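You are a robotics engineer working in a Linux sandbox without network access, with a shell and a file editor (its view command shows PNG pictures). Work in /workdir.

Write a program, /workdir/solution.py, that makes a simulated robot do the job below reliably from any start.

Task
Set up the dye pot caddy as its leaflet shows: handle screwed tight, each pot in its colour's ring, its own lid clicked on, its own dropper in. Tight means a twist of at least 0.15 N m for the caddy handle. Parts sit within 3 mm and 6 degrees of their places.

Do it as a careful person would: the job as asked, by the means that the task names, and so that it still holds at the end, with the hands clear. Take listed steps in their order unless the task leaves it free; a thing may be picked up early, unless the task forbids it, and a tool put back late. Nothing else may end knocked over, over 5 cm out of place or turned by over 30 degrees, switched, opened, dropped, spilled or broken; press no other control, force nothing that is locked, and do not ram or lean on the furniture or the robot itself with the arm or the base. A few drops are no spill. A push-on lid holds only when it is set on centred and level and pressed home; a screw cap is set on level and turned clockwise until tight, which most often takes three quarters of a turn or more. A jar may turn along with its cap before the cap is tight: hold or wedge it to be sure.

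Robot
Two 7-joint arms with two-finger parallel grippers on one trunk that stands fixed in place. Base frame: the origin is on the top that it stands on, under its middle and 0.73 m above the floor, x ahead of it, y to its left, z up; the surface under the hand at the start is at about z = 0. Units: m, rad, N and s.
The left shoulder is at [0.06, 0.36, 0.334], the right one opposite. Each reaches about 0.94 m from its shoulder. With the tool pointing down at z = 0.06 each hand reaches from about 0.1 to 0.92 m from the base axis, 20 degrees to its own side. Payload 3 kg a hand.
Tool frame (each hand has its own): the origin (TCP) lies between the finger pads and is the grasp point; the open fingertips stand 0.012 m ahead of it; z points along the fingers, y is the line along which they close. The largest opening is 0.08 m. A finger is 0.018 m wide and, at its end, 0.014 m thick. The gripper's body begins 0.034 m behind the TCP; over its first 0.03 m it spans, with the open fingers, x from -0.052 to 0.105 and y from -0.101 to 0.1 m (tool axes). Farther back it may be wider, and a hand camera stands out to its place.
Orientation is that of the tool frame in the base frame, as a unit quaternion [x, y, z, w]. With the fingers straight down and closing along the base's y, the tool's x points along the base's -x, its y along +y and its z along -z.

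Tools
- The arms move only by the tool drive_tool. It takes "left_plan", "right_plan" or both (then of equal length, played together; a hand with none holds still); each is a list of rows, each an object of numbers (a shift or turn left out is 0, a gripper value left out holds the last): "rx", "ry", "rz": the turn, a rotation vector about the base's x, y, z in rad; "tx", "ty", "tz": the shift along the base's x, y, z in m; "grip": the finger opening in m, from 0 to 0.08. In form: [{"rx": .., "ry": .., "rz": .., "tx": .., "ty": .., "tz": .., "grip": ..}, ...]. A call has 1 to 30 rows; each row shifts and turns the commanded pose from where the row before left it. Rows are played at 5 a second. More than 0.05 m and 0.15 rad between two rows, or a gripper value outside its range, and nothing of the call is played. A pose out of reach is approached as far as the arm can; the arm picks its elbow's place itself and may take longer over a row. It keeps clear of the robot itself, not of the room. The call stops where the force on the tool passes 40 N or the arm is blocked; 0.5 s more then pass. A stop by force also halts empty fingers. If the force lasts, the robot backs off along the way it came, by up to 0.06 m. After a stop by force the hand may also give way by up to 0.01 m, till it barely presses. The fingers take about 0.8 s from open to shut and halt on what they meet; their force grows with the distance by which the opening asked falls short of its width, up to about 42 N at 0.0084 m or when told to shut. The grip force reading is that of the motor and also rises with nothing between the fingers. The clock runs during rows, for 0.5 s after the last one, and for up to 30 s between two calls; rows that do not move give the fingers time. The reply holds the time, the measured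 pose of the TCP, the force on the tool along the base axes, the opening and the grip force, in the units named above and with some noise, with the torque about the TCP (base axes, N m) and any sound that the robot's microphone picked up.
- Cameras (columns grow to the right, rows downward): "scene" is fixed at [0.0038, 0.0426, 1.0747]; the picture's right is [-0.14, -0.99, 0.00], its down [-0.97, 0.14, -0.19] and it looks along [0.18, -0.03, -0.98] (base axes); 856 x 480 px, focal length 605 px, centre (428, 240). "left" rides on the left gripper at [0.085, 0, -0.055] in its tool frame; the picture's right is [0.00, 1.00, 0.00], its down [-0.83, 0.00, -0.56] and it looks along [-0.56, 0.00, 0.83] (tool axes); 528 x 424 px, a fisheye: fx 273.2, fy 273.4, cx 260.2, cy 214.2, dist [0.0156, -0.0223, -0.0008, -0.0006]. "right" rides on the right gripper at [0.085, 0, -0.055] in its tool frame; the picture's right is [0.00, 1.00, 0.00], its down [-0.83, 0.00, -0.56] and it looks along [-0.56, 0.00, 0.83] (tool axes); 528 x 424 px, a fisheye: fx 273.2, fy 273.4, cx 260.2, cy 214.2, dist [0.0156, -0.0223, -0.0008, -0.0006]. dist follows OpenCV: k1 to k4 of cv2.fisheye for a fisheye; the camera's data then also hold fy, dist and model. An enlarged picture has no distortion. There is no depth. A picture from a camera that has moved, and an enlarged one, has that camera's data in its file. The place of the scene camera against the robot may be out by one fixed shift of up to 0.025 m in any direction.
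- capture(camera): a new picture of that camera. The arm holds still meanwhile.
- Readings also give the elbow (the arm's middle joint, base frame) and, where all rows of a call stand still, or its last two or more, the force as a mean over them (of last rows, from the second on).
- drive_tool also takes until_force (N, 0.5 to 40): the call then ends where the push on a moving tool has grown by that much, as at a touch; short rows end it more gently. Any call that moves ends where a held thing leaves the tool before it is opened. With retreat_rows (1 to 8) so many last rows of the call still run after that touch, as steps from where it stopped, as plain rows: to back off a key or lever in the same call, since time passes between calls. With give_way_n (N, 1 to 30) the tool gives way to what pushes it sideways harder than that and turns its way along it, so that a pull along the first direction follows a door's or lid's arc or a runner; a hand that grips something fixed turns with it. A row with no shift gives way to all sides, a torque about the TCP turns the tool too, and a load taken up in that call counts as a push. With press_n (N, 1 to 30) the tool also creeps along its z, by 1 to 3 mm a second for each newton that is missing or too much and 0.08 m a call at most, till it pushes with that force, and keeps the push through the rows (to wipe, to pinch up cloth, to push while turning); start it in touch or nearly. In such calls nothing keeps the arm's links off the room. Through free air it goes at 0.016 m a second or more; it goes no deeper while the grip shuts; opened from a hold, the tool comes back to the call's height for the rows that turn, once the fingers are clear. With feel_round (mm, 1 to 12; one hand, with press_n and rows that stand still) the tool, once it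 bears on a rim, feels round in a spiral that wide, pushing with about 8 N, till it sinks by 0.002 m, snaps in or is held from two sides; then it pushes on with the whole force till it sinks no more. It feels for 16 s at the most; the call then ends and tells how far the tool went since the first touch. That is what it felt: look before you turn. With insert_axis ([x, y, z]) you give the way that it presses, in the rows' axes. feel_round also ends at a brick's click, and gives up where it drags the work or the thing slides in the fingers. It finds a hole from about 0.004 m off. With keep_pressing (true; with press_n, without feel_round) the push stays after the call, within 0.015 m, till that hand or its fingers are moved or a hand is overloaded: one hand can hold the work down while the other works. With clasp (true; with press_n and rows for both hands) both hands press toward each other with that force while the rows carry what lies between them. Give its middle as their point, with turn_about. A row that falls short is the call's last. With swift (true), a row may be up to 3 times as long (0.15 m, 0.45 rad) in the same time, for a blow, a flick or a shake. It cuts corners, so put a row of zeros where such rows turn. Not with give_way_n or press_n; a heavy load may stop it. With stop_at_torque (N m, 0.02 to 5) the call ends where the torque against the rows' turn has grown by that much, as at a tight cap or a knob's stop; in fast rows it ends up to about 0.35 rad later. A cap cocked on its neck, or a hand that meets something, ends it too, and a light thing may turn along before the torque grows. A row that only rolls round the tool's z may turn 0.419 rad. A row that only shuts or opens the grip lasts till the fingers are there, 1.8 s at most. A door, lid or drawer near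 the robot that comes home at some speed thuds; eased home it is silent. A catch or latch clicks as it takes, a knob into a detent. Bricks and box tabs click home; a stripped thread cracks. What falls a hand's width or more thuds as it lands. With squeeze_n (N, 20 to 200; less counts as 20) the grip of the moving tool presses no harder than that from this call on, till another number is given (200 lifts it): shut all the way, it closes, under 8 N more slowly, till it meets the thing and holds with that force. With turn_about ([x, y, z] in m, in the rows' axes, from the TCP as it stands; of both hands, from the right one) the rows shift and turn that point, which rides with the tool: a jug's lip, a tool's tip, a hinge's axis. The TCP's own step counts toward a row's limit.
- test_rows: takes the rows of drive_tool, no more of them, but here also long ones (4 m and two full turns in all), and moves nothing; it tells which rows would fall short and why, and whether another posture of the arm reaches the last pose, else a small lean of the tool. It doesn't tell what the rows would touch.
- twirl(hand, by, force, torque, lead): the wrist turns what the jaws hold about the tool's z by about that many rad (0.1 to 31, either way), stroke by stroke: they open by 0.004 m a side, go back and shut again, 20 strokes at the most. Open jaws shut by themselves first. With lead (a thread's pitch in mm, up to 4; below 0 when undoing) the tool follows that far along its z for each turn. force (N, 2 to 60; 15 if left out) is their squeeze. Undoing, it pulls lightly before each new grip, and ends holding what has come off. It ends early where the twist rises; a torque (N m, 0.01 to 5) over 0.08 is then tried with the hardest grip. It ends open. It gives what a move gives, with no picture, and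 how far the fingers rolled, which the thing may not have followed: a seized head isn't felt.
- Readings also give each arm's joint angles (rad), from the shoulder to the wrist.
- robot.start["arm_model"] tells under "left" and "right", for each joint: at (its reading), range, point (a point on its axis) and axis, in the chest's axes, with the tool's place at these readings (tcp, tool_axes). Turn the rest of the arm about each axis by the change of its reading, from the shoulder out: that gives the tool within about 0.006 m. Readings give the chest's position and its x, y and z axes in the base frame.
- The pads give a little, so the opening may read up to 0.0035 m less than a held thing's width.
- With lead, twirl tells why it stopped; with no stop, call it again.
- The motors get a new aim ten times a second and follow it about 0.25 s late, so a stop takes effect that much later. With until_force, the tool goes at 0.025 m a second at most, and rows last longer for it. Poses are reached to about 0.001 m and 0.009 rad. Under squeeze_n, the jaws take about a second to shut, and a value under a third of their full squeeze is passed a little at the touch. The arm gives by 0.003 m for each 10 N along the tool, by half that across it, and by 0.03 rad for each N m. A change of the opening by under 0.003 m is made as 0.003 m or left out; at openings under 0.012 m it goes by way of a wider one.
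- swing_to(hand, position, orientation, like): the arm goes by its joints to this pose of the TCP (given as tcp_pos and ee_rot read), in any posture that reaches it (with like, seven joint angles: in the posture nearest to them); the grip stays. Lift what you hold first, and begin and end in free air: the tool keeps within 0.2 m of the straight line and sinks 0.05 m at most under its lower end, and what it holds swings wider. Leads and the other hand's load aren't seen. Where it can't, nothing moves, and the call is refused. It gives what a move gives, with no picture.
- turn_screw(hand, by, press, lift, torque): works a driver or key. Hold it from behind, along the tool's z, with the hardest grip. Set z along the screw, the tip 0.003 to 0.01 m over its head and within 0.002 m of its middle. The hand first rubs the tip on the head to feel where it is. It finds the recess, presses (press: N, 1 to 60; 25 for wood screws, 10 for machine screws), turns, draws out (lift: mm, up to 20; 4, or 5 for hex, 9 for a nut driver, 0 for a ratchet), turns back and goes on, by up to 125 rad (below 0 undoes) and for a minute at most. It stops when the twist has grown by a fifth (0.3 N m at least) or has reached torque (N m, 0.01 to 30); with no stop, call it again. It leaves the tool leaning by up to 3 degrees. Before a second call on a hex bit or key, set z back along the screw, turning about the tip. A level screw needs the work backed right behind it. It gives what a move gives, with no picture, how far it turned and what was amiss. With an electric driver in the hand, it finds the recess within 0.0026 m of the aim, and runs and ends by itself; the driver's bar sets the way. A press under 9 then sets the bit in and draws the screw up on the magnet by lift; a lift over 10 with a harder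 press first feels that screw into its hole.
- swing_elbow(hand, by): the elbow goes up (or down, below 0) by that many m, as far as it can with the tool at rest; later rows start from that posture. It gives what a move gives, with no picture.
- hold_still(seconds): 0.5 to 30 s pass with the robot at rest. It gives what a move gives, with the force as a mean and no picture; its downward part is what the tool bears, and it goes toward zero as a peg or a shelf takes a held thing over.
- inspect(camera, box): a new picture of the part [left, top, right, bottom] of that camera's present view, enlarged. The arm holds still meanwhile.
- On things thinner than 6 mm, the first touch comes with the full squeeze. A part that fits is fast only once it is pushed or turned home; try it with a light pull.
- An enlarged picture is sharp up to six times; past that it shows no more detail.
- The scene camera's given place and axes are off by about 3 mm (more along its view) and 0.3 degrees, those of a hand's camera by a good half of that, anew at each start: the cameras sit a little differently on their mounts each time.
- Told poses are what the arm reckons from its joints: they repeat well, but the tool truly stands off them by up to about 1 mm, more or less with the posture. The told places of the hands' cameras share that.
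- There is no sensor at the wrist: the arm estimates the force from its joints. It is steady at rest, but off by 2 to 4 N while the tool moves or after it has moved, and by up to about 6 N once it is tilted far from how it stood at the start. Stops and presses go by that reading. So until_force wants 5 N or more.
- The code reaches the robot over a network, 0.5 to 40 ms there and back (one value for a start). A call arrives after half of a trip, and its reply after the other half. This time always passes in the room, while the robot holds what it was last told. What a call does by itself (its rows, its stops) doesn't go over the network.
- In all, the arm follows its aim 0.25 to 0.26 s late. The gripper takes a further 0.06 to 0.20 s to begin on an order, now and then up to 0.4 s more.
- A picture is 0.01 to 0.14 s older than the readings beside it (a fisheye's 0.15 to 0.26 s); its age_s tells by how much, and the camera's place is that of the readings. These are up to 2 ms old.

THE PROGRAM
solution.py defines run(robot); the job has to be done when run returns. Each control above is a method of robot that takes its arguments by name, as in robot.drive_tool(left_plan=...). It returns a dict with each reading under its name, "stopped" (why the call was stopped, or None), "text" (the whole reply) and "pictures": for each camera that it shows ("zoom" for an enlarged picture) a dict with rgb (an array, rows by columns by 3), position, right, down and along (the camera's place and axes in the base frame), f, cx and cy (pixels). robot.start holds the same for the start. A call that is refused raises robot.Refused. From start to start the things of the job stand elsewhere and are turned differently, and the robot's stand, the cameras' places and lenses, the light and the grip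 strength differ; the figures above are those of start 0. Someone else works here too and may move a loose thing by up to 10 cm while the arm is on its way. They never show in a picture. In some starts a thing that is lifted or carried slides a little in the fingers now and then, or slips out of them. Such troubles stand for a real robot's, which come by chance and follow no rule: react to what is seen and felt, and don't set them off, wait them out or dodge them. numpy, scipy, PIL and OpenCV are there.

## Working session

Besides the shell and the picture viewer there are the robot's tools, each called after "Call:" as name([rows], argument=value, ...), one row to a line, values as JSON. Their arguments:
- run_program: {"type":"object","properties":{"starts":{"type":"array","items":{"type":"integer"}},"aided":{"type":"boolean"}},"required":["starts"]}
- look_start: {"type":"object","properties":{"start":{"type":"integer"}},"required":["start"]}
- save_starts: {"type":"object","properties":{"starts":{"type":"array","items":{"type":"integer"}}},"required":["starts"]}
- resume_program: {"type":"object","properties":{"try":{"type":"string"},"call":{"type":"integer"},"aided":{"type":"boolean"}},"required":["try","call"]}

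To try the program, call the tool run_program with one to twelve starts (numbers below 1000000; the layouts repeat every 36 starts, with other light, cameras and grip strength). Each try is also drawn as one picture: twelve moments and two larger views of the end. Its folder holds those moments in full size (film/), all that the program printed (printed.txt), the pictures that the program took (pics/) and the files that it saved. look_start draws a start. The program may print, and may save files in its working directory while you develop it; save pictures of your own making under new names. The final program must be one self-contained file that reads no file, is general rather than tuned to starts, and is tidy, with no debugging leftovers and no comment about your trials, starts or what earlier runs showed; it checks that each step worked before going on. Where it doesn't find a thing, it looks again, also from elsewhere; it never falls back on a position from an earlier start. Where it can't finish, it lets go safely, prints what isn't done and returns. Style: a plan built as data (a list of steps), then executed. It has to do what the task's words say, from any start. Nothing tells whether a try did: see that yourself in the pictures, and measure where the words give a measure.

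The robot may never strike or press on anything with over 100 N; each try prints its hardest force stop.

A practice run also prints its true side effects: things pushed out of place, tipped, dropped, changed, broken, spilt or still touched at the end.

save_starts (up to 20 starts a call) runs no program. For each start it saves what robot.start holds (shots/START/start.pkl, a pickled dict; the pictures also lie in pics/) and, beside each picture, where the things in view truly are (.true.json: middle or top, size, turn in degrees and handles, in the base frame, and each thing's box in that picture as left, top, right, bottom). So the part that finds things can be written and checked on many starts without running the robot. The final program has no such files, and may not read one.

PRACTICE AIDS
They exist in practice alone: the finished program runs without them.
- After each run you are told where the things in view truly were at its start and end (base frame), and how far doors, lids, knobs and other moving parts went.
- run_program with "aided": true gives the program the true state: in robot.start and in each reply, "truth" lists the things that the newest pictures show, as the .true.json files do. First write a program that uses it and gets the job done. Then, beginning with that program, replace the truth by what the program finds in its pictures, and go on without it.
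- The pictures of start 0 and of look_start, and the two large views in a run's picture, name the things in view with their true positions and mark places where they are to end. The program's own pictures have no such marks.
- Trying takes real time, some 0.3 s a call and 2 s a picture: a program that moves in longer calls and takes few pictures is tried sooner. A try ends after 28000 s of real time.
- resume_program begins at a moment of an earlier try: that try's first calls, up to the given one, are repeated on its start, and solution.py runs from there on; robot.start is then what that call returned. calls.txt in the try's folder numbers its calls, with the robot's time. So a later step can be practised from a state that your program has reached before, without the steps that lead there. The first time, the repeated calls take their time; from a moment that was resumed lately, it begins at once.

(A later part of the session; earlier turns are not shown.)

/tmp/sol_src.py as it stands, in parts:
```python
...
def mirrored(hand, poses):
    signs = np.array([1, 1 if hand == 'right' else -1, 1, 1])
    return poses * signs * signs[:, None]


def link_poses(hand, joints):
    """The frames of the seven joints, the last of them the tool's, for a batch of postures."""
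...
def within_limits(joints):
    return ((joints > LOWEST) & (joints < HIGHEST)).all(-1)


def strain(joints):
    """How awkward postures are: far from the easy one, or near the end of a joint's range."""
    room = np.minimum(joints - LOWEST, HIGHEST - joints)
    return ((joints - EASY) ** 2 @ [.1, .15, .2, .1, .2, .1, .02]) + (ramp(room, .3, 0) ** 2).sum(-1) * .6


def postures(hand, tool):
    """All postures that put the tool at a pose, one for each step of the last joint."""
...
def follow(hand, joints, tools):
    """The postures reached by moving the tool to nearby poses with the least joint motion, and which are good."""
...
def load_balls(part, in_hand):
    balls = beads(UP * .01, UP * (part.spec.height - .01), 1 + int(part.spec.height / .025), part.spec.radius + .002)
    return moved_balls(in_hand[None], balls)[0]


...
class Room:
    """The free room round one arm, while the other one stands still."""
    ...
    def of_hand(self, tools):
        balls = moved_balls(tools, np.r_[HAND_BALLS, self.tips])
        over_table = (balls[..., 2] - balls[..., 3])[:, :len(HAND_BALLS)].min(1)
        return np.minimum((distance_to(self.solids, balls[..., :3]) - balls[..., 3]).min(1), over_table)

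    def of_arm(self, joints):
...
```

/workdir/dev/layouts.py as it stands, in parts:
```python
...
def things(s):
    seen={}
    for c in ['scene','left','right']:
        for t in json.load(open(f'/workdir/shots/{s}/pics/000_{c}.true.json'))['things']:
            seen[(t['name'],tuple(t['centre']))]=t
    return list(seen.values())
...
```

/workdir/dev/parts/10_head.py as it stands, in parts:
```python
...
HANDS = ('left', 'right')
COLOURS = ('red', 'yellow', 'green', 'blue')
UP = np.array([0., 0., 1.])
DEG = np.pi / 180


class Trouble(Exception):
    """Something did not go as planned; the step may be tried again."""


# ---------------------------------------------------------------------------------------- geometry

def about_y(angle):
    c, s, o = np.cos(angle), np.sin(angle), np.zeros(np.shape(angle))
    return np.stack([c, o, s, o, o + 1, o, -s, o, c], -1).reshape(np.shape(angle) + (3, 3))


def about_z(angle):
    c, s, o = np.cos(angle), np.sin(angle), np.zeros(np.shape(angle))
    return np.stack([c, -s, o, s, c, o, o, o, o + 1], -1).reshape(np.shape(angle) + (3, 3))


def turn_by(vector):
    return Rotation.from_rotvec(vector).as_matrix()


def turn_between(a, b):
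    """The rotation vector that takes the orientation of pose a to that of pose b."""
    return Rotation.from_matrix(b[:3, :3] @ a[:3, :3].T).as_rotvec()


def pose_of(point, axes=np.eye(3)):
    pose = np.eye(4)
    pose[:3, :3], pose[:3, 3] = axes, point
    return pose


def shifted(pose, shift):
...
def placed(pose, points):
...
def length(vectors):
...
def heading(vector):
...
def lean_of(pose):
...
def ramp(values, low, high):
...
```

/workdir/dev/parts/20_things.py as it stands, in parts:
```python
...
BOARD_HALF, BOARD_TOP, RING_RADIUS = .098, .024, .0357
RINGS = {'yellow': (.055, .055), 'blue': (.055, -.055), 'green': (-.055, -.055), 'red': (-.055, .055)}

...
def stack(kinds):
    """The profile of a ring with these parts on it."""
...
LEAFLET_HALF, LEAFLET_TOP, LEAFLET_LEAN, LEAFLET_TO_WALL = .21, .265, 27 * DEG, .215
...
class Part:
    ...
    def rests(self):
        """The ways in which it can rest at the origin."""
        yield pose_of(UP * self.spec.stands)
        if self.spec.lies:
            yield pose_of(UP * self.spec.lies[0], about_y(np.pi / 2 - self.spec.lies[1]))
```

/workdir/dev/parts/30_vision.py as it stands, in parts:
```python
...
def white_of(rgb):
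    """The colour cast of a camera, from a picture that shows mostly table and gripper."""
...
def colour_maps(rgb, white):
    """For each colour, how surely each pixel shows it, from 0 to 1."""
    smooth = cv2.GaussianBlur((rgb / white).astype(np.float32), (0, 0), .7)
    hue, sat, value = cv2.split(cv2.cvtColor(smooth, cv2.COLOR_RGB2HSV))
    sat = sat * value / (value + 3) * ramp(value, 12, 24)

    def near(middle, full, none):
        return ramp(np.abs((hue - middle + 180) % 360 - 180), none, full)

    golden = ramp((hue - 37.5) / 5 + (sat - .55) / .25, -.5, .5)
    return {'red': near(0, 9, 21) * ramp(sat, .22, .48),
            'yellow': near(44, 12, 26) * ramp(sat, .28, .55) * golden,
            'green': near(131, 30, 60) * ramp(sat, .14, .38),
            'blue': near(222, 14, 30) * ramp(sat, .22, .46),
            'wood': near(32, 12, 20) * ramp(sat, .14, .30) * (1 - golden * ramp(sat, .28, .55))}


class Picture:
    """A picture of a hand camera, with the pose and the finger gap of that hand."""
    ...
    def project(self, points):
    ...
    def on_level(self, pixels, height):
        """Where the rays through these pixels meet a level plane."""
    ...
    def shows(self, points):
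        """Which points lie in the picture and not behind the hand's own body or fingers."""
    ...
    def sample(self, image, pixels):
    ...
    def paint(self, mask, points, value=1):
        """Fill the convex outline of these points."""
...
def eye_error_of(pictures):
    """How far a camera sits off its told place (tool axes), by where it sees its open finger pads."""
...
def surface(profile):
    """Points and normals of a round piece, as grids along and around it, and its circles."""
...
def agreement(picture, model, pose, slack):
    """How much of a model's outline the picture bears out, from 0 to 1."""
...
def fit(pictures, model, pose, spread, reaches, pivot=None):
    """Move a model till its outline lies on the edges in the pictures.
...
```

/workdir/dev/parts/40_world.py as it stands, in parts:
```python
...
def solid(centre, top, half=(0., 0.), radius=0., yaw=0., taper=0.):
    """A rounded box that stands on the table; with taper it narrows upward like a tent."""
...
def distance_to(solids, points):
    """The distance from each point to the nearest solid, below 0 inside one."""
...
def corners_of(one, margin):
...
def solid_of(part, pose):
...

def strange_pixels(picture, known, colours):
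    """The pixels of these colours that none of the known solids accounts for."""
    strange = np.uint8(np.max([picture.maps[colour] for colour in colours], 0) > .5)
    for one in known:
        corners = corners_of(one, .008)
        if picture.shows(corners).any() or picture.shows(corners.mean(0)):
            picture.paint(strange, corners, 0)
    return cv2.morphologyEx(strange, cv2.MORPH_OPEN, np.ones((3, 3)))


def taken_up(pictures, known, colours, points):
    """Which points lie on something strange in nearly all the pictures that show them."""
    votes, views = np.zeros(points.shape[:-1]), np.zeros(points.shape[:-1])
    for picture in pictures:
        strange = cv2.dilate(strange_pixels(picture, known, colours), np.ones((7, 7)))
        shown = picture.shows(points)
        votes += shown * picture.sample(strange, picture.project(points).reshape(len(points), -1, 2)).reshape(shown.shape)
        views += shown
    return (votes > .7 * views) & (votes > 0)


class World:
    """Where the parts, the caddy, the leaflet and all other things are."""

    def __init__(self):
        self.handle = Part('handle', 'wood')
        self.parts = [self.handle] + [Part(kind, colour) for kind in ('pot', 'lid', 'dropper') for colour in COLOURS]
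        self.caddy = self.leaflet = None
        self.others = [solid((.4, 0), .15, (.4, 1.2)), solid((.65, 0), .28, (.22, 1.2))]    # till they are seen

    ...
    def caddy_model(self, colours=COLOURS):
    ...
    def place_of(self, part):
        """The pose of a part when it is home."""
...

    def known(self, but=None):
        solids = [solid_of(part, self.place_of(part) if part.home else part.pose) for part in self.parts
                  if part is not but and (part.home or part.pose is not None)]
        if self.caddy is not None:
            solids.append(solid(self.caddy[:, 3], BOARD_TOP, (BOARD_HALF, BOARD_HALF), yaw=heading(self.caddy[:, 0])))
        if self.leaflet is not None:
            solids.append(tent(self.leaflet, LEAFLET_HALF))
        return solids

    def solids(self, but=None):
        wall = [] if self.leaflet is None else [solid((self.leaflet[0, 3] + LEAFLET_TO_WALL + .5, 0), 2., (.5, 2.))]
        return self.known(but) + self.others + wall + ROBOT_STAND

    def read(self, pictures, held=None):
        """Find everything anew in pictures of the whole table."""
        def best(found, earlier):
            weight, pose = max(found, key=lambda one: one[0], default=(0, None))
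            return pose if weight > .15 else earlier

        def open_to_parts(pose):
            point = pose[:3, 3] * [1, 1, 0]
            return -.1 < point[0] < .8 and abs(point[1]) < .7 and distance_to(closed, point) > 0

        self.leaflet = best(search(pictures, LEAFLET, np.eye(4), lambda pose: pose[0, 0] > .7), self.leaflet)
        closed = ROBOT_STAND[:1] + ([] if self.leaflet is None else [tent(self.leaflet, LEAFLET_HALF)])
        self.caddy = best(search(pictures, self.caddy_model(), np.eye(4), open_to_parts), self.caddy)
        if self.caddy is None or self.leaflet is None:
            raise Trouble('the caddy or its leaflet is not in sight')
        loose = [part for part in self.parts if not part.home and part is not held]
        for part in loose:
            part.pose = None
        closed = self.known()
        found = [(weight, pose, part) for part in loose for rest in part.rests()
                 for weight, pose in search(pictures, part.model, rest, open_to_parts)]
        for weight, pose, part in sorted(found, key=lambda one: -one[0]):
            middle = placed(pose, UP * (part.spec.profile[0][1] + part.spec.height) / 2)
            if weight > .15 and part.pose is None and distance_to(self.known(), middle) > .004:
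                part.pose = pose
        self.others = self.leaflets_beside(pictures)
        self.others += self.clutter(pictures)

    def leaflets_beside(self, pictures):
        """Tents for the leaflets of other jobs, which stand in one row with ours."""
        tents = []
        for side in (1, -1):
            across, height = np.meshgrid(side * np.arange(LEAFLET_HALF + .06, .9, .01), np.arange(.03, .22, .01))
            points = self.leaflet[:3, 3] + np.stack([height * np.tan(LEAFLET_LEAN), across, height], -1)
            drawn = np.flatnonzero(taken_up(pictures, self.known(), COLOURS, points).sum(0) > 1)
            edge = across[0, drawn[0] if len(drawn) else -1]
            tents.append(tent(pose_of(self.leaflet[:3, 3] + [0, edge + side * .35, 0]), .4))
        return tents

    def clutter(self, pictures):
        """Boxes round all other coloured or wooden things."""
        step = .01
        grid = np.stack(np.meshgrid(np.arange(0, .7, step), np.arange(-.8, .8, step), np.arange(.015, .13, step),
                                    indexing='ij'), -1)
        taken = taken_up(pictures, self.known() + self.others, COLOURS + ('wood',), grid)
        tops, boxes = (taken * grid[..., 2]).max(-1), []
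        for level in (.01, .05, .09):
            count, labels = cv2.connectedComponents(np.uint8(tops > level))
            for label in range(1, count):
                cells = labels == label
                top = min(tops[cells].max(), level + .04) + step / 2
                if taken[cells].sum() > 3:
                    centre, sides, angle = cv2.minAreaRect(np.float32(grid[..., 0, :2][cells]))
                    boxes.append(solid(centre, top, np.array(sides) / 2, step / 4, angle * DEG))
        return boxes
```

View /workdir/view/t.png

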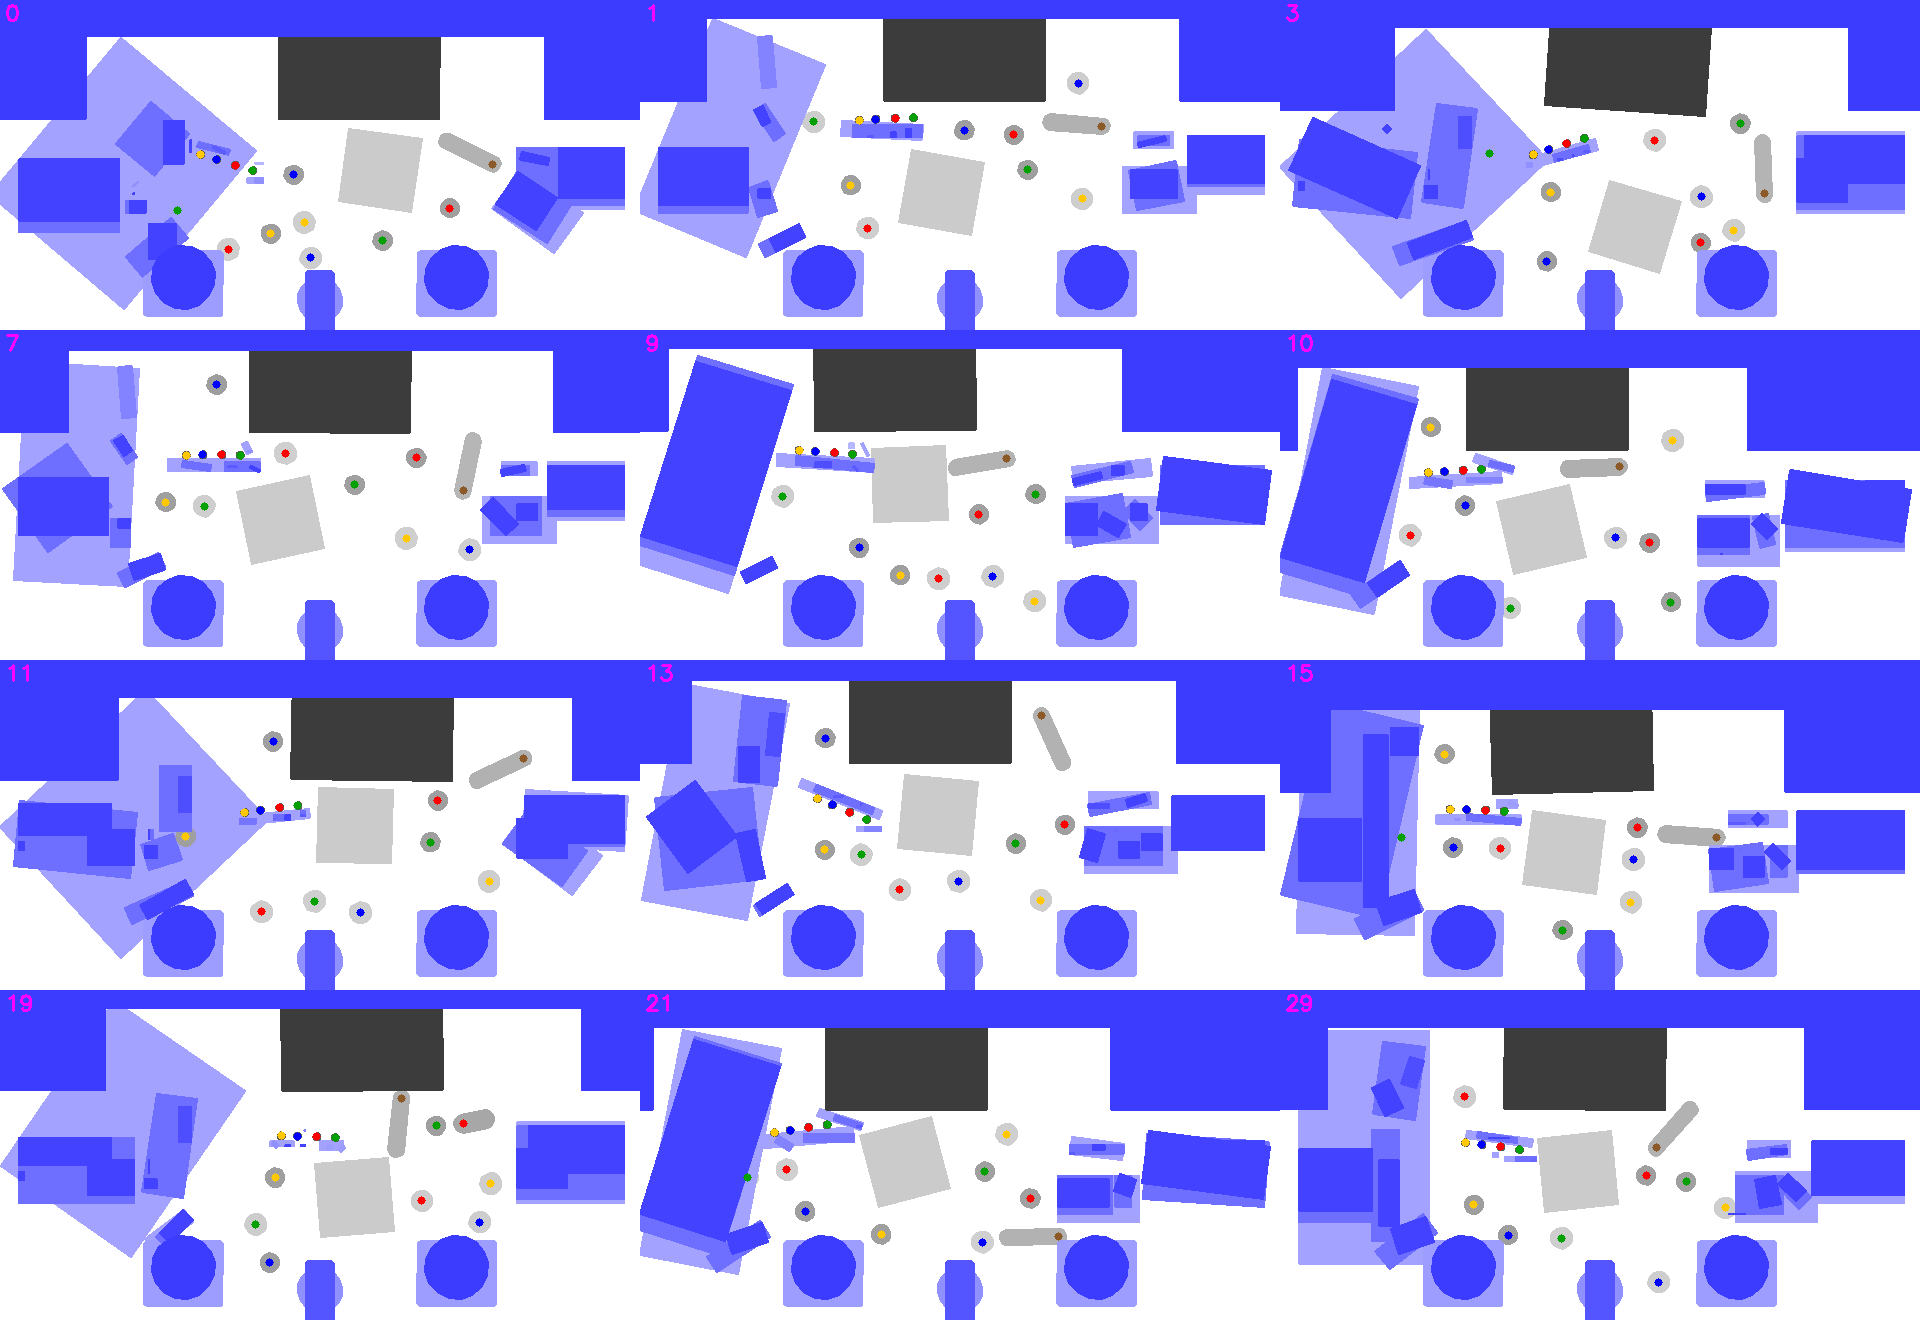

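```bash
cd /workdir; python - <<'E'
p='/workdir/dev/parts/40_world.py'; s=open(p).read()
a=s.index('    def clutter(')
s=s[:a]+'''    def clutter(self, pictures):
        """Boxes round all other coloured things."""
        step, known, boxes = .01, self.known() + self.others, []
        grid = np.stack(np.meshgrid(np.arange(0, .7, step), np.arange(-.8, .8, step), np.arange(.015, .13, step),
                                    indexing='ij'), -1)
        for taken in taken_up(pictures, known, [(colour,) for colour in COLOURS + ('other',)], grid):
            tops = (taken * grid[..., 2]).max(-1)
            for level in (.01, .05, .09):
                count, labels = cv2.connectedComponents(np.uint8(tops > level))
                for cells in (labels == label for label in range(1, count)):
                    if taken[cells].sum() > 3:
                        centre, sides, angle = cv2.minAreaRect(np.float32(grid[..., 0, :2][cells]))
                        top = min(tops[cells].max(), level + .04) + step / 2
                        boxes.append(solid(centre, top, np.array(sides) / 2, step / 4, angle * DEG))
        return boxes


'''
a=s.index('def strange_pixels'); b=s.index('class World')
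s=s[:a]+'''def strange_pixels(picture, known, colours):
    """The pixels of these colours that none of the known solids accounts for."""
    strange = np.uint8(np.max([picture.maps[colour] for colour in colours], 0) > .5)
    for one in known:
        corners = corners_of(one, .008)
        if picture.shows(np.r_[corners, [corners.mean(0)]]).any():
            picture.paint(strange, corners, 0)
    return cv2.morphologyEx(strange, cv2.MORPH_OPEN, np.ones((3, 3)))


def taken_up(pictures, known, palettes, points):
    """For each set of colours: which points lie on strange pixels in nearly all pictures that show them."""
    votes, views = np.zeros((len(palettes), *points.shape[:-1])), 0
    for picture in pictures:
        shown, pixels = picture.shows(points), picture.project(points).reshape(len(points), -1, 2)
        views += shown
        for vote, colours in zip(votes, palettes):
            strange = cv2.dilate(strange_pixels(picture, known, colours), np.ones((7, 7)))
            vote += shown * picture.sample(strange, pixels).reshape(shown.shape)
    return (votes > .7 * views) & (votes > 0)


'''+s[b:]
s=s.replace("taken_up(pictures, self.known(), COLOURS, points).sum(0)","taken_up(pictures, self.known(), [COLOURS], points)[0].sum(0)")
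s=s.replace("self.caddy = self.leaflet = None","self.caddy = self.leaflet = self.block = None")
s=s.replace('''    def known(self, but=None):
        solids = [solid_of(part, self.place_of(part) if part.home else part.pose) for part in self.parts
                  if part is not but and (part.home or part.pose is not None)]''','''    def known(self, but=()):
        solids = [solid_of(part, self.place_of(part) if part.home else part.pose) for part in self.parts
                  if part not in but and (part.home or part.pose is not None)]''')
s=s.replace('''    def solids(self, but=None):
        wall = [] if self.leaflet is None else [solid((self.leaflet[0, 3] + LEAFLET_TO_WALL + .5, 0), 2., (.5, 2.))]
        return self.known(but) + self.others + wall + ROBOT_STAND
''','''    def solids(self, but=()):
        wall = None if self.leaflet is None else solid((self.leaflet[0, 3] + LEAFLET_TO_WALL + .5, 0), 2., (.5, 2.))
        return self.known(but) + self.others + ROBOT_STAND + [one for one in (self.block, wall) if one]
''')
s=s.replace('''        found = [(weight, pose, part) for part in loose for rest in part.rests()
''','''        found = [(weight * likely, pose, part) for part in loose for rest, likely in part.rests()
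''')
s=s.replace('''        self.others = self.leaflets_beside(pictures)
''','''        waiting = [part.pose[:2, 3] for part in loose if part.kind == 'dropper' and part.pose is not None and not part.lying]
        if len(waiting) == len(COLOURS):
            centre, sides, angle = cv2.minAreaRect(np.float32(waiting))
            self.block = solid(centre, BLOCK_TOP, np.array(sides) / 2 + BLOCK_RIM, yaw=angle * DEG)
        self.others = self.leaflets_beside(pictures)
''')
open(p,'w').write(s)
p='/workdir/dev/parts/20_things.py'; s=open(p).read()
s=s.replace('''        """The ways in which it can rest at the origin."""
        yield pose_of(UP * self.spec.stands)
        if self.spec.lies:
            yield pose_of(UP * self.spec.lies[0], about_y(np.pi / 2 - self.spec.lies[1]))
''','''        """The ways in which it can rest at the origin, each with a weight for how likely it is."""
        yield pose_of(UP * self.spec.stands), 1.
        if self.spec.lies:
            height, rise = self.spec.lies
            yield pose_of(UP * height, about_y(np.pi / 2 - rise)), 1. if self.kind == 'handle' else .6
''').replace("RINGS = {","BLOCK_TOP, BLOCK_RIM = .04, .027\nRINGS = {")
open(p,'w').write(s)
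p='/workdir/dev/parts/30_vision.py'; s=open(p).read()
s=s.replace('''            'wood': near''','''            'other': near(290, 40, 50) * ramp(sat, .3, .45),
            'wood': near''')
open(p,'w').write(s)
E
cat > dev/parts/60_motion.py <<'E'
# ---------------------------------------------------------------------------------- planning moves

@dataclass
class Stance:
    """A way to bring the tool to a part or a place: it swings to a look-out and goes straight on from there."""
    hand: str
    path: np.ndarray        # tool poses from the look-out to the contact
    joints: np.ndarray      # posture at the look-out
    cost: float


def tool_pose(point, yaw, tilt):
    """Fingers down, then tilted (above 0 the camera rises) and turned."""
    return pose_of(point, about_z(yaw) @ FINGERS_DOWN @ about_y(tilt))


def path_to(contact, rise, aside=0.):
    """Poses from a look-out down to the contact; aside takes the look-out away from its camera's side."""
    away = np.cross(contact[:3, 1], UP) * aside
    return np.array([shifted(contact, UP * rise * share + away * out)
                     for share, out in ((1, 1), (1, 0), (.6, 0), (.25, 0), (0, 0))])


def grasp_of(part, pose, yaw, tilt):
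    point = placed(pose, UP * part.spec.grip)
    point[2] = max(point[2], part.spec.ledge + (pose[2, 3] if part.spec.ledge else 0)
                   + .0135 * np.cos(tilt) + .009 * abs(np.sin(tilt)))
    return tool_pose(point, heading(pose[:, 2]) if lean_of(pose) > 45 * DEG else yaw, tilt)


def placing_paths(part, in_hand, place):
    """Paths that stand a held part on a place, with a look-out from which the part hides nothing of it."""
    from_part = np.linalg.inv(in_hand)
    eye, rise = placed(from_part, CAMERA), max(LOOK_OUT - place[2, 3] - from_part[2, 3], .06)
    out, (radius, low) = length(eye[:2]), part.spec.profile[0]
    drop = eye[2] + rise - (part.spec.entry - part.spec.seat)
    aside = np.clip(out + RING_RADIUS - drop * (out - radius - .006) / max(eye[2] - low, .01), 0, .07)
    return np.array([path_to(pose_of(place[:3, 3], about_z(yaw)) @ from_part, rise, aside) for yaw in YAWS])


def stances(room, room_to_arrive, paths):
    """The feasible ways to follow one of these paths, the best first."""
    hand = room.hand
    paths = paths[room.of_hand(paths[:, -1]) > TIGHT]
    options = []
    for number, path in enumerate(paths):
        found = postures(hand, path[-1])
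        found = found[np.argsort(strain(found))]
        for _ in range(3):
            if len(found):
                options.append((number, found[0]))
                found = found[length(found - found[0]) > .7]
    if not options:
        return []
    paths, joints = paths[[number for number, _ in options]], np.array([posture for _, posture in options])
    good, clear, worst = np.ones(len(joints), bool), 1., 0.
    for tools in paths.swapaxes(0, 1)[::-1]:
        joints, reached = follow(hand, joints, tools)
        good, clear, worst = good & reached, np.minimum(clear, room.of_arm(joints)), np.maximum(worst, strain(joints))
    good &= (clear > TIGHT) & (room_to_arrive.of_arm(joints) > .012)
    costs = worst + 2 * ramp(clear, .025, TIGHT) ** 2
    return [Stance(hand, paths[k], joints[k], costs[k]) for k in np.argsort(costs) if good[k]]


def swing_is_clear(room, a, b, margin):
    """Whether the arm can go evenly by its joints from a to b, within the bounds that a swing has."""
    coarse = np.linspace(a, b, 9)
    tools = link_poses(room.hand, coarse)[6]
    points, line = tools[:, :3, 3], tools[-1, :3, 3] - tools[0, :3, 3]
    along = np.clip((points - points[0]) @ line / (line @ line + 1e-9), 0, 1)
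    if (length(points - points[0] - along[:, None] * line).max() > .16
            or points[:, 2].min() < points[[0, -1], 2].min() - .035
            or tools[:, 2, 2].max() > tools[[0, -1], 2, 2].max() + .3):
        return False
    way = length(np.diff(points, axis=0)).sum() + .12 * np.abs(b - a)[4:].sum()
    return all(room.of_arm(joints).min() > margin for joints in (coarse, np.linspace(a, b, 2 + int(way / .015))))


def route(room, start, goal):
    """Postures to swing through from start to goal, clear of everything."""
    hand, ends = room.hand, np.array([start, goal])
    margin = min(.025, room.of_arm(ends).min() - .003)
    nodes, raised = list(ends), ends
    for _ in range(3):
        raised, reached = follow(hand, raised, link_poses(hand, raised)[6] + pose_of(UP * .06) - np.eye(4))
        nodes += list(raised[reached])
    random = np.random.default_rng(0)
    between = start + random.random((80, 1)) * (goal - start)
    high = np.c_[between[:, 0] + between[:, 2], np.tile(PARKED[1:6], (80, 1)), between[:, 6]]
    more = between + random.random((80, 1)) * (high - between) + random.normal(0, .2, (80, 7))
    more = more[within_limits(more)]
    nodes = np.r_[nodes, more[room.of_arm(more) > margin + .01][:45]]
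    costs = length((nodes[:, None] - nodes) * [1, 1, 1, 1, .5, .5, .3]) + .4
    queue, came_from = [(0., 0., 0, 0)], {}
    while queue and 1 not in came_from:
        _, cost, node, before = heapq.heappop(queue)
        if node not in came_from and (node == 0 or swing_is_clear(room, nodes[before], nodes[node], margin)):
            came_from[node] = before
            for after in set(range(len(nodes))) - set(came_from):
                total = cost + costs[node, after]
                heapq.heappush(queue, (total + (costs[after, 1] if after != 1 else 0), total, after, node))
    if 1 not in came_from:
        raise Blocked('there is no clear way for the arm')
    way = [1]
    while came_from[way[0]] != 0:
        way.insert(0, came_from[way[0]])
    return nodes[way]


# ------------------------------------------------------------------------------ the robot's controls

class Arms:
    """The robot's calls, and the readings that they last gave."""

    def __init__(self, robot):
        self.robot, self.now, self.heard, self.cameras = robot, robot.start, [], {}

    def call(self, name, **arguments):
        try:
            reply = getattr(self.robot, name)(**arguments)
        except self.robot.Refused as refusal:
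            raise Blocked(f'{name} was refused: {refusal}') from None
        if 'left_tcp_pos' in reply:
            self.now = reply
        if reply.get('heard'):
            self.heard.append(str(reply['heard']))
        return reply

    def tool(self, hand):
        return pose_of(self.now[hand + '_tcp_pos'], Rotation.from_quat(self.now[hand + '_ee_rot']).as_matrix())

    def joints(self, hand):
        return np.array(self.now[hand + '_joint angles'])

    def gap(self, hand):
        return self.now[hand + '_finger_gap']

    def push(self, hand):
        """How hard the tool presses down."""
        return self.now[hand + '_force'][2]

    def rows_to(self, hand, goal, step=.03):
        tool = self.tool(hand)
        move = np.r_[goal[:3, 3] - tool[:3, 3], turn_between(tool, goal)]
        count = int(min(27, 1 + max(length(move[:3]) / step, length(move[3:]) / .08)))
        return [dict(zip(('tx', 'ty', 'tz', 'rx', 'ry', 'rz'), map(float, move / count)))] * count

    def drive(self, hand, rows, **options):
        """Play rows; tells why they were stopped, if they were."""
        return self.call('drive_tool', **{hand + '_plan': rows}, **options)['stopped']

    def miss(self, hand, goal):
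        """How far the tool is from a pose, a turn counted at the end of a held part."""
        tool = self.tool(hand)
        return max(length(goal[:3, 3] - tool[:3, 3]), .06 * length(turn_between(tool, goal)))

    def glide(self, hand, goal, within=.003):
        """Move the tool straight to a pose through free air."""
        for _ in range(3):
            if self.miss(hand, goal) < within:
                return
            stopped = self.drive(hand, self.rows_to(hand, goal) + [{}] * 3)
            if stopped:
                raise Trouble(stopped)
        if self.miss(hand, goal) > .003:
            raise Blocked('the arm falls short')

    def feel(self, hand, goal, force):
        """Move the tool slowly toward a pose till it meets something."""
        return self.drive(hand, self.rows_to(hand, goal, .004) + [{}] * 2, until_force=force)

    def press(self, hand, force, **options):
        return self.drive(hand, [{}] * 6, press_n=force, insert_axis=[0, 0, -1], **options)

    def ease(self, hand):
        """Take the load off a tool that presses down."""
        if self.push(hand) > 5:
            self.drive(hand, [{'tz': .0003 * (self.push(hand) - 2)}, {}, {}])

    def grip(self, hand, gap, **options):
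        if abs(self.gap(hand) - gap) > .003:
            self.drive(hand, [{'grip': gap}, {}], **options)

    def swing(self, hand, joints):
        goal = link_poses(hand, joints)[6, 0]
        stopped = self.call('swing_to', hand=hand, position=goal[:3, 3].tolist(), like=joints.tolist(),
                            orientation=Rotation.from_matrix(goal[:3, :3]).as_quat().tolist())['stopped']
        if stopped:
            raise Trouble(stopped)

    def picture(self, hand, of=None):
        """A new picture: the whole view, or enlarged round some points. The first one calibrates the camera."""
        if of is None:
            self.call('hold_still', seconds=.5)
            data = self.call('capture', camera=hand)['pictures'][hand]
        else:
            data = self.call('inspect', camera=hand, box=self.box_round(hand, of))['pictures']['zoom']
        tool, gap = self.tool(hand), self.gap(hand)
        if hand not in self.cameras:
            white = white_of(data['rgb'])
            first = Picture(data, white, tool, gap)
            self.cameras[hand] = first, white, eye_error_of([first])
        _, white, eye_error = self.cameras[hand]
        return Picture(data, white, tool, gap, eye_error)

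    def box_round(self, hand, points):
        first = self.cameras[hand][0]
        pixels = first.project(placed(first.tool @ np.linalg.inv(self.tool(hand)), points))
        half = np.clip(np.ptp(pixels, axis=0).max() / 2 + 15, 60, 190)
        middle = np.clip((pixels.min(0) + pixels.max(0)) / 2, half, first.size - half)
        return [int(edge) for edge in (*middle - half, *middle + half)]


E
cat > dev/parts/70_job.py <<'E'
# ----------------------------------------------------------------------------------------- the job

def circles_of(model, pose):
    return np.concatenate([placed(pose @ offset, surface(profile)[2][:, ::6]).reshape(-1, 3) for _, profile, offset in model])


class Job:
    """The skills that the steps of the plan are made of."""

    def __init__(self, robot):
        self.arms, self.world = Arms(robot), World()
        self.hand = HANDS[0]                # the hand at work; the other one is parked
        self.held = self.in_hand = None     # the part in that hand, and its pose in the tool's frame
        self.failed = []                    # postures that the robot would not go on from
        self.fresh = False                  # nothing has been touched since the last survey

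    # Getting about

    def room(self, hand, gap, but=(), load=None, parked=True):
        other = PARKED if parked else self.arms.joints(HANDS[1 - HANDS.index(hand)])
        return Room(hand, self.world.solids(but), other, gap, *([load_balls(*load)] if load else []))

    def travel(self, hand, goal):
        """Swing an arm to a posture, round everything that is known."""
        for _ in range(6):
            if np.abs(self.arms.joints(hand) - goal).max() < .03:
                return
            load = (self.held, self.in_hand) if self.held and hand == self.hand else None
            room = self.room(hand, self.arms.gap(hand), load=load, parked=False)
            for joints in route(room, self.arms.joints(hand), goal):
                self.arms.swing(hand, joints)
                self.check_hold()
                if np.abs(self.arms.joints(hand) - joints).max() > .2:
                    break
            else:
                return
        raise Blocked('the arm does not take the posture asked for')

    def use(self, hand):
        self.travel(HANDS[1 - HANDS.index(hand)], PARKED)
        self.hand = hand

    def take_stance(self, options, opening=None):
        """Go to the look-out of the best stance that the robot can carry through."""
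        def cost(stance):
            return stance.cost + .1 * length((stance.joints - self.arms.joints(stance.hand)) * [1, 1, 1, 1, 1, 1, .5])

        for stance in sorted(options, key=cost):
            if any(hand == stance.hand and length(joints - stance.joints) < .5 for hand, joints in self.failed):
                continue
            try:
                self.use(stance.hand)
                if opening:
                    self.arms.grip(self.hand, opening)
                self.travel(self.hand, stance.joints)
                self.check_path(stance.path)
                return stance
            except Blocked:
                self.failed.append((stance.hand, stance.joints))
        raise Blocked('no posture of the arms reaches it')

    def check_path(self, path):
        tool = self.arms.tool(self.hand)
        shifts = np.diff(np.r_[[tool[:3, 3]], path[:, :3, 3]], axis=0)
        rows = [dict(zip(('tx', 'ty', 'tz'), map(float, shift))) for shift in shifts]
        if self.arms.call('test_rows', **{self.hand + '_plan': rows}).get(self.hand + ' hand would fall short'):
            raise Blocked('the arm would fall short')

    def check_hold(self):
        if self.held and self.arms.gap(self.hand) < self.held.spec.width / 2:
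            part, self.held = self.held, None
            raise Trouble(f'the {part} slipped out of the fingers')

    def glide(self, goal, within=.003):
        try:
            self.arms.glide(self.hand, goal, within)
        finally:
            self.check_hold()

    # Looking

    def raise_hands(self):
        """From wherever they start, bring the open hands up over everything."""
        for hand in HANDS:
            tool = self.arms.tool(hand)
            self.arms.glide(hand, shifted(tool, UP * max(.38 - tool[2, 3], 0)), .01)
            self.arms.glide(hand, shifted(self.arms.tool(hand), [min(.5 - tool[0, 3], 0), 0, 0]), .01)

    def survey(self, views=VIEWS):
        """Look over the whole table with both hands and find everything."""
        pictures = []
        for hand in sorted(HANDS, key=lambda hand: hand != self.hand):
            self.use(hand)
            self.arms.grip(hand, .08)
            room = self.room(hand, .08)
            for point, yaw, tilt in views:
                found = postures(hand, mirrored(hand, tool_pose(point, yaw * DEG, tilt * DEG)))
                found = found[room.of_arm(found) > .03] if len(found) else found
                if len(found):
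                    self.travel(hand, found[np.argmin(strain(found))])
                    pictures.append(self.arms.picture(hand))
        self.world.read(pictures)
        self.fresh = True

    def check_surroundings(self):
        """Make sure that nothing has been put under the hand since the last survey."""
        if self.fresh:
            return
        picture, known = self.arms.picture(self.hand), self.world.solids()
        colours = [colour for colour in COLOURS if not self.held or colour != self.held.colour]
        rows, columns = np.nonzero(strange_pixels(picture, [one for one in known if one[7] < 1], colours))
        points = picture.on_level(np.c_[columns, rows], .03)
        if (length((points - picture.tool[:3, 3])[:, :2]) < .15).sum() > 250:
            raise Trouble('something has been moved')

    def look_at(self, part):
        """Measure a loose part from close by."""
        pose = part.pose
        picture = self.arms.picture(self.hand, circles_of(part.model, pose))
        lean = .03 if part.kind == 'dropper' else 0
        spread = [.006, .006, .0003, lean, lean, .1 if part.lying else 0]
        guesses = [pose]
        if part.lying:
            middle = placed(pose, UP * (part.spec.profile[0][1] + part.spec.height) / 2) * [1, 1, 0]
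            guesses.append(pose_of(2 * middle, about_z(np.pi)) @ pose)
        fits = [fit([picture], part.model, guess, spread, CLOSE_REACHES) for guess in guesses]
        scores = [agreement(picture, part.model, pose, .0007) for pose in fits]
        if max(scores) < .5:
            raise Trouble(f'the {part} is not where it was')
        part.pose = fits[np.argmax(scores)]
        return length(part.pose[:3, 3] - pose[:3, 3])

    def look_in_hand(self, picture):
        """Measure how the held part sits between the fingers; it may have slid or swung there."""
        part, tool = self.held, picture.tool
        best = 0, None
        for freedom, reaches in ((1, CLOSE_REACHES[1:]), (6, CLOSE_REACHES)):
            ways = np.kron(np.eye(2), tool[:3, :3]) * [.001, .0003, .001, .004, .012, 0] * [freedom, 1, freedom, 1, freedom, 1]
            pose = fit([picture], part.model, tool @ self.in_hand, ways, reaches, tool[:3, 3])
            score = agreement(picture, part.model, pose, .0005) - .1 * (freedom > 1)
            best = max(best, (score, pose), key=lambda one: one[0])
        if best[0] > .4:
            self.in_hand = np.linalg.inv(tool) @ best[1]

    def look_at_place(self, part):
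        """Measure the place where the held part is to go, and the part itself in the same picture."""
        world, held = self.world, self.arms.tool(self.hand) @ self.in_hand
        model = world.caddy_model(COLOURS if part.kind == 'handle' else [part.colour])
        picture = self.arms.picture(self.hand, np.r_[circles_of(model, world.caddy), circles_of(part.model, held)[:27]])
        if part.kind != 'handle':
            self.look_in_hand(picture)
        spread = [.006, .006, .0003, 0, 0, .05 if part.kind == 'handle' else 0]
        caddy = fit([picture], model, world.caddy, spread, CLOSE_REACHES)
        if agreement(picture, model, caddy, .001) < .4:
            raise Trouble('the caddy is not where it was')
        world.caddy, place = caddy, None
        place = world.place_of(part)
        below = [one for one in world.parts if one.home and one.colour == part.colour]
        if below:
            top = fit([picture], below[-1].model, world.place_of(below[-1]), [.001, .001, .0003, 0, 0, 0], (.002, .001))
            place[:2, 3] = top[:2, 3]
        return place

    # Choosing how

    def picking(self, part, hand, tilt):
        yaws = YAWS[:1] if part.lying else YAWS
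        paths = np.array([path_to(grasp_of(part, part.pose, yaw, tilt), .08) for yaw in yaws])
        return stances(self.room(hand, part.spec.opening, [part]), self.room(hand, part.spec.opening), paths)

    def placing(self, part, hand, in_hand, place):
        below = [one for one in self.world.parts if one.home and one.colour == part.colour]
        return stances(self.room(hand, part.spec.opening, [part] + below),
                       self.room(hand, part.spec.width, [part], (part, in_hand)), placing_paths(part, in_hand, place))

    def free_spots(self, part):
        """Places on the table to stand a part on for a while, the roomiest first."""
        points = np.array([(x, y, .01) for x in np.arange(.22, .56, .02) for y in np.arange(-.46, .47, .02)])
        room = distance_to(self.world.solids([part]), points)
        worth = np.minimum(room, .13) - .15 * length((points - [.38, 0, 0]) * [1, .3, 0])
        spots = []
        for point, free in zip(points[np.argsort(-worth)], room[np.argsort(-worth)]):
            if free > .05 and all(length(point[:2] - spot[:2, 3]) > .09 for spot in spots):
                spots.append(pose_of(point * [1, 1, 0]))
        return spots[:6]

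    def ways_to(self, part, places, steepest):
        """Stances for taking a part so that it can then be stood on one of these places."""
        found = []
        for tilt in LYING_TILTS if part.lying else TILTS:
            penalty = .5 * ((tilt - (45 if part.lying else 0)) / 20) ** 2
            in_hand = np.linalg.inv(grasp_of(part, part.pose, 0, tilt * DEG)) @ part.pose
            if in_hand[2, 2] > -np.cos(steepest * DEG) or penalty > min([one.cost for one in found], default=np.inf):
                continue
            for hand in HANDS:
                picks = self.picking(part, hand, tilt * DEG)
                ends = (self.placing(part, hand, in_hand, place) for place in places if picks)
                for end in itertools.islice(filter(None, ends), 1):
                    extra = penalty + end[0].cost + .3 * (hand != self.hand)
                    found += [Stance(hand, pick.path, pick.joints, pick.cost + extra) for pick in picks]
        return found

    # Handling

    def take(self, part, options):
        """Pick a part up. Gives False, with empty hands, if it lies otherwise than was thought."""
        arms, spec = self.arms, part.spec
        stance = self.take_stance(options, spec.opening)
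        self.check_surroundings()
        if self.look_at(part) > .015:
            return False
        tool = stance.path[-1]
        tilt = np.arctan2(tool[2, 0], -tool[2, 2])
        grasp = grasp_of(part, part.pose, heading(tool[:, 1]) - np.pi / 2, tilt)
        self.fresh = False
        self.glide(shifted(grasp, UP * .045), .001)
        for _ in range(2):
            if arms.miss(self.hand, grasp) > .003:
                arms.feel(self.hand, grasp, 9)
        if arms.miss(self.hand, grasp) > .003:
            raise Trouble(f'the fingers met something on the way to the {part}')
        self.glide(grasp, .001)
        in_hand = np.linalg.inv(arms.tool(self.hand)) @ part.pose
        arms.grip(self.hand, 0, squeeze_n=spec.squeeze)
        if abs(arms.gap(self.hand) - spec.width) > .004:
            arms.grip(self.hand, spec.opening)
            raise Trouble(f'the fingers did not close on the {part}')
        in_hand[1, 3] -= placed(in_hand, UP * spec.grip)[1]
        self.held, self.in_hand, part.pose = part, in_hand, None
        self.glide(shifted(grasp, UP * .08))
        self.look_in_hand(arms.picture(self.hand, circles_of(part.model, arms.tool(self.hand) @ in_hand)))
        return True

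    def tool_for(self, place):
        """The tool's pose, turned no more than needed, that stands the held part upright on a place."""
        now = self.arms.tool(self.hand) @ self.in_hand
        upright = turn_by(np.cross(now[:3, 2], UP) / np.sinc(lean_of(now) / np.pi)) @ now[:3, :3]
        return pose_of(place[:3, 3], upright) @ np.linalg.inv(self.in_hand)

    def height_over(self, place):
        return (self.arms.tool(self.hand) @ self.in_hand)[2, 3] - place[2, 3]

    def lower(self, place, entry):
        """Bring the held part over a place, then down by feel."""
        goal = self.tool_for(place)
        self.glide(shifted(goal, UP * self.height_over(place)), .01)
        self.glide(shifted(goal, UP * (entry + .008)), .0005)
        self.arms.feel(self.hand, shifted(goal, UP * -.005), 7)
        self.check_hold()

    def let_go(self):
        """Open the fingers and rise straight off the part."""
        part, self.held = self.held, None
        self.arms.ease(self.hand)
        tool = self.arms.tool(self.hand)
        self.arms.grip(self.hand, part.spec.opening)
        self.glide(shifted(tool, UP * .08))

    def put_aside(self):
        """Stand the held part on a free spot of the table."""
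        part = self.held
        for spot in self.free_spots(part):
            options = self.placing(part, self.hand, self.in_hand, spot)
            if options:
                self.take_stance(options)
                self.check_surroundings()
                self.look_in_hand(self.arms.picture(self.hand, circles_of(part.model, self.arms.tool(self.hand) @ self.in_hand)))
                self.lower(spot, .004)
                if self.height_over(spot) > .004:
                    self.arms.feel(self.hand, shifted(self.tool_for(spot), UP * -.005), 9)
                part.pose = pose_of((self.arms.tool(self.hand) @ self.in_hand)[:3, 3] * [1, 1, 0])
                return self.let_go()
        raise Blocked(f'there is no room to put the {part} down')

    def fetch(self, part):
        """Get a part into a hand that can bring it home, by way of a free spot where that is needed."""
        for _ in range(5):
            if part.pose is None:
                raise Trouble(f'the {part} is not in sight')
            options = self.ways_to(part, [self.world.place_of(part)], 15 if part.kind == 'handle' else 55)
            direct = options and (part.kind == 'dropper' or min(one.cost for one in options) < 7)
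            if not direct and part.kind != 'dropper':
                options = self.ways_to(part, self.free_spots(part), 70)
            if self.take(part, options):
                if direct:
                    return
                self.put_aside()
        raise Blocked(f'the {part} cannot be taken so that it fits its place')

    def seat(self, part, place):
        """Push the held part home and tell whether it is."""
        arms = self.arms

        def home():
            self.check_hold()
            return any('snap' in sound for sound in arms.heard) if part.kind == 'lid' else self.height_over(place) < .0035

        arms.heard.clear()
        self.lower(place, part.spec.entry - part.spec.seat)
        pushes = [(18, {}), (27, {})] if part.kind == 'lid' else [(7, {})]
        for force, options in pushes + [(pushes[0][0], {'feel_round': 5})]:
            if not home():
                arms.press(self.hand, force, **options)
        return home()

    # The steps

    def fit_part(self, part):
        if self.held is not part:
            self.fetch(part)
        for _ in range(2):
            self.take_stance(self.placing(part, self.hand, self.in_hand, self.world.place_of(part)))
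            self.check_surroundings()
            place = self.look_at_place(part)
            self.fresh = False
            if self.seat(part, place):
                part.home = True
                return self.let_go()
            self.glide(shifted(self.tool_for(place), UP * (part.spec.entry - part.spec.seat + .06)))
        raise Trouble(f'the {part} does not go home')

    def tighten(self, handle):
        arms, world = self.arms, self.world
        handle.pose = world.place_of(handle)
        options = self.picking(handle, 'left', 0) + self.picking(handle, 'right', 0)
        stance = self.take_stance([Stance(one.hand, one.path, one.joints, one.cost + .3 * (one.hand != self.hand))
                                   for one in options], handle.spec.opening)
        model = world.caddy_model()
        picture = arms.picture(self.hand, circles_of(model, world.caddy))
        world.caddy = fit([picture], model, world.caddy, [.006, .006, .0003, 0, 0, .05], CLOSE_REACHES)
        if agreement(picture, model, world.caddy, .001) < .4:
            raise Trouble('the caddy is not where it was')
        knob = placed(world.place_of(handle), UP * (handle.spec.grip - .003))
        self.glide(pose_of(knob + UP * .04, stance.path[-1, :3, :3]), .001)
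        arms.feel(self.hand, pose_of(knob, stance.path[-1, :3, :3]), 9)
        room, sign, turned, tight = self.room(self.hand, .05, [handle]), 1 if self.hand == 'right' else -1, 0., 0
        arms.grip(self.hand, .05)
        while tight < 2:
            if turned > 40:
                raise Trouble('the handle turns and turns without getting tight')
            if not tight:
                self.roll(self.free_turn(room, -sign), .4)
            self.glide(tool_pose(knob, heading(arms.tool(self.hand)[:, 1]) - np.pi / 2, 0), .0005)
            arms.grip(self.hand, 0, squeeze_n=handle.spec.squeeze)
            if abs(arms.gap(self.hand) - handle.spec.width) > .004:
                raise Trouble('the fingers did not close on the handle')
            arms.press(self.hand, 12)
            before = arms.joints(self.hand)
            stopped = self.roll(-min(self.free_turn(room, sign), 1. if tight else 4.5), .06 if tight else .25,
                                press_n=12, stop_at_torque=.3)
            turned += abs(arms.joints(self.hand) - before)[6]
            tight = tight + 1 if stopped and 'torque' in stopped else 0
            arms.ease(self.hand)
            arms.grip(self.hand, .05)
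        self.glide(shifted(arms.tool(self.hand), UP * .08))

    def free_turn(self, room, sign):
        """How far the last joint can turn one way."""
        turns = np.arange(.1, 5, .1)
        joints = self.arms.joints(self.hand) + np.outer(turns * sign, np.eye(7)[6])
        free = (room.of_arm(joints) > .008) & (joints[:, 6] > LOWEST[6] + .3) & (joints[:, 6] < HIGHEST[6] - .3)
        return .1 * np.cumprod(free).sum()

    def roll(self, angle, step, **options):
        count = int(min(28, 1 + abs(angle) / step))
        return self.arms.drive(self.hand, [{'rz': float(angle / count)}] * count + [{}], **options)

    def recover(self):
        """After trouble: rise, put down what is held, and look at everything again."""
        tool = self.arms.tool(self.hand)
        if not self.held:
            self.arms.grip(self.hand, max(self.arms.gap(self.hand), .04))
        self.glide(shifted(tool, UP * np.clip(LOOK_OUT - tool[2, 3], 0, .08)), .01)
        if self.held:
            self.fresh = True
            self.put_aside()
        self.survey()

    def finish(self):
        for hand in sorted(HANDS, key=lambda hand: hand != self.hand):
            self.travel(hand, PARKED)


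E
cat > dev/parts/80_plan.py <<'E'
# ---------------------------------------------------------------------------------------- the plan

@dataclass(eq=False)
class Step:
    words: str
    action: object
    part: Part
    needs: list         # the steps that have to be done first
    done: bool = False


def plan_for(job):
    """The leaflet's steps, in its order."""
    handle = job.world.handle
    plan = [Step('stand the handle on its stud', job.fit_part, handle, [])]
    plan.append(Step('screw the handle tight', job.tighten, handle, plan[:]))
    for kind, words in (('pot', 'set the {} in its ring'), ('lid', 'click the {} on'), ('dropper', 'put the {} in')):
        for colour in COLOURS:
            part = job.world.part(kind, colour)
            plan.append(Step(words.format(part), job.fit_part, part, [one for one in plan if one.part.colour == colour]))
    return plan


def execute(job, step):
    for attempt in range(ATTEMPTS):
        try:
            if attempt:
                job.recover()
            step.action(step.part)
            return True
        except Trouble as trouble:
            print(f'{step.words}: {trouble}')
    return False


def run(robot):
    job = Job(robot)
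    plan = plan_for(job)
    job.raise_hands()
    job.survey()
    for step in plan:
        step.done = all(need.done for need in step.needs) and execute(job, step)
    job.finish()
    for step in plan:
        if not step.done:
            print('NOT DONE:', step.words)
    if all(step.done for step in plan):
        print('The caddy is set up.')
E
python - <<'E'
p='/workdir/dev/parts/10_head.py'; s=open(p).read()
s=s.replace('''DEG = np.pi / 180
''','''DEG = np.pi / 180

ATTEMPTS = 5                                    # for each step
TIGHT = .004                                    # least room between the hand and anything else
LOOK_OUT = .195                                 # height of the tool when it looks at a place
CLOSE_REACHES = (.012, .006, .003, .0015, .001)
YAWS = np.arange(0, 360, 15) * DEG
TILTS = (0, -10, 10, -20, 20, -30, 30, -40, 40)
LYING_TILTS = (45, 35, 55, 25)
# Poses of the right tool (point, yaw, tilt) from which the table is surveyed; the left one mirrors them.
VIEWS = (((.40, -.54, .32), 0, 25), ((.48, -.34, .33), 0, 28), ((.44, -.04, .35), 0, 8), ((.30, -.10, .33), 0, 35))
''').replace('''may be tried again."""
''','''may be tried again."""


class Blocked(Trouble):
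    """The arm cannot get there this way."""
''')
open(p,'w').write(s)
E
cat > dev/build.sh <<'E'
#!/bin/bash
# usage: dev/build.sh [tail files]
cd /workdir; cat dev/parts/*.py "$@" > solution.py; python -m py_compile solution.py && wc -l solution.py
E
chmod +x dev/build.sh; dev/build.sh; python /tmp/t5.py | cut -c1-110
```

```text
1405 solution.py
0 1L 0 1 2 1 1 0 2 1 1 0 1 2 | hyaw 1 leaf [-1.  0.] -0.1 29 t 7.4
1 1L 0 0 1 0 1 1 1 1 1 2 1 0 | hyaw 0 leaf [-1. -1.] -0.0 30 t 6.9
3 2L 1 1 2 2 1 123 0 1 1 2 1 1 | hyaw -0 leaf [-2. -2.] 0.1 28 t 7.3
7 4L 2 3 2 2 1 3 1 3 0 3 1 2 | hyaw -0 leaf [ 1. -0.] -0.1 30 t 6.2
9 1L 1 2 1 3 2 130 3 2 2 3 2 3 | hyaw 0 leaf [-3.  0.] 0.5 34 t 6.0
10 1L 1 1 5 1 2 2 3 2 1 3 0 0 | hyaw 0 leaf [-2. -1.] -0.1 35 t 6.9
11 2L 1 1 1 2 1 348 1 0 1 2 1 0 | hyaw 1 leaf [-2. -1.] 0.3 27 t 6.2
13 2L 2 1 2 1 1 1 1 1 1 2 1 0 | hyaw -1 leaf [-0.  1.] 0.0 35 t 6.4
15 1L 1 1 333 1 0 112 2 1 0 2 1 1 | hyaw 0 leaf [-0.  0.] 0.3 34 t 6.6
19 3L 12L 2 3 222 2 2 1 2 2 2 1 1 | hyaw -0 leaf [-1. -1.] 0.4 27 t 6.2
21 1L 0 1 1 2 1 0 1 1 1 3 1 2 | hyaw 0 leaf [-1.  1.] 0.1 36 t 6.8
29 1L 1 1 1 1 1 1 1 1 1 0 0 1 | hyaw -0 leaf [-0. -1.] -0.3 36 t 7.4
```

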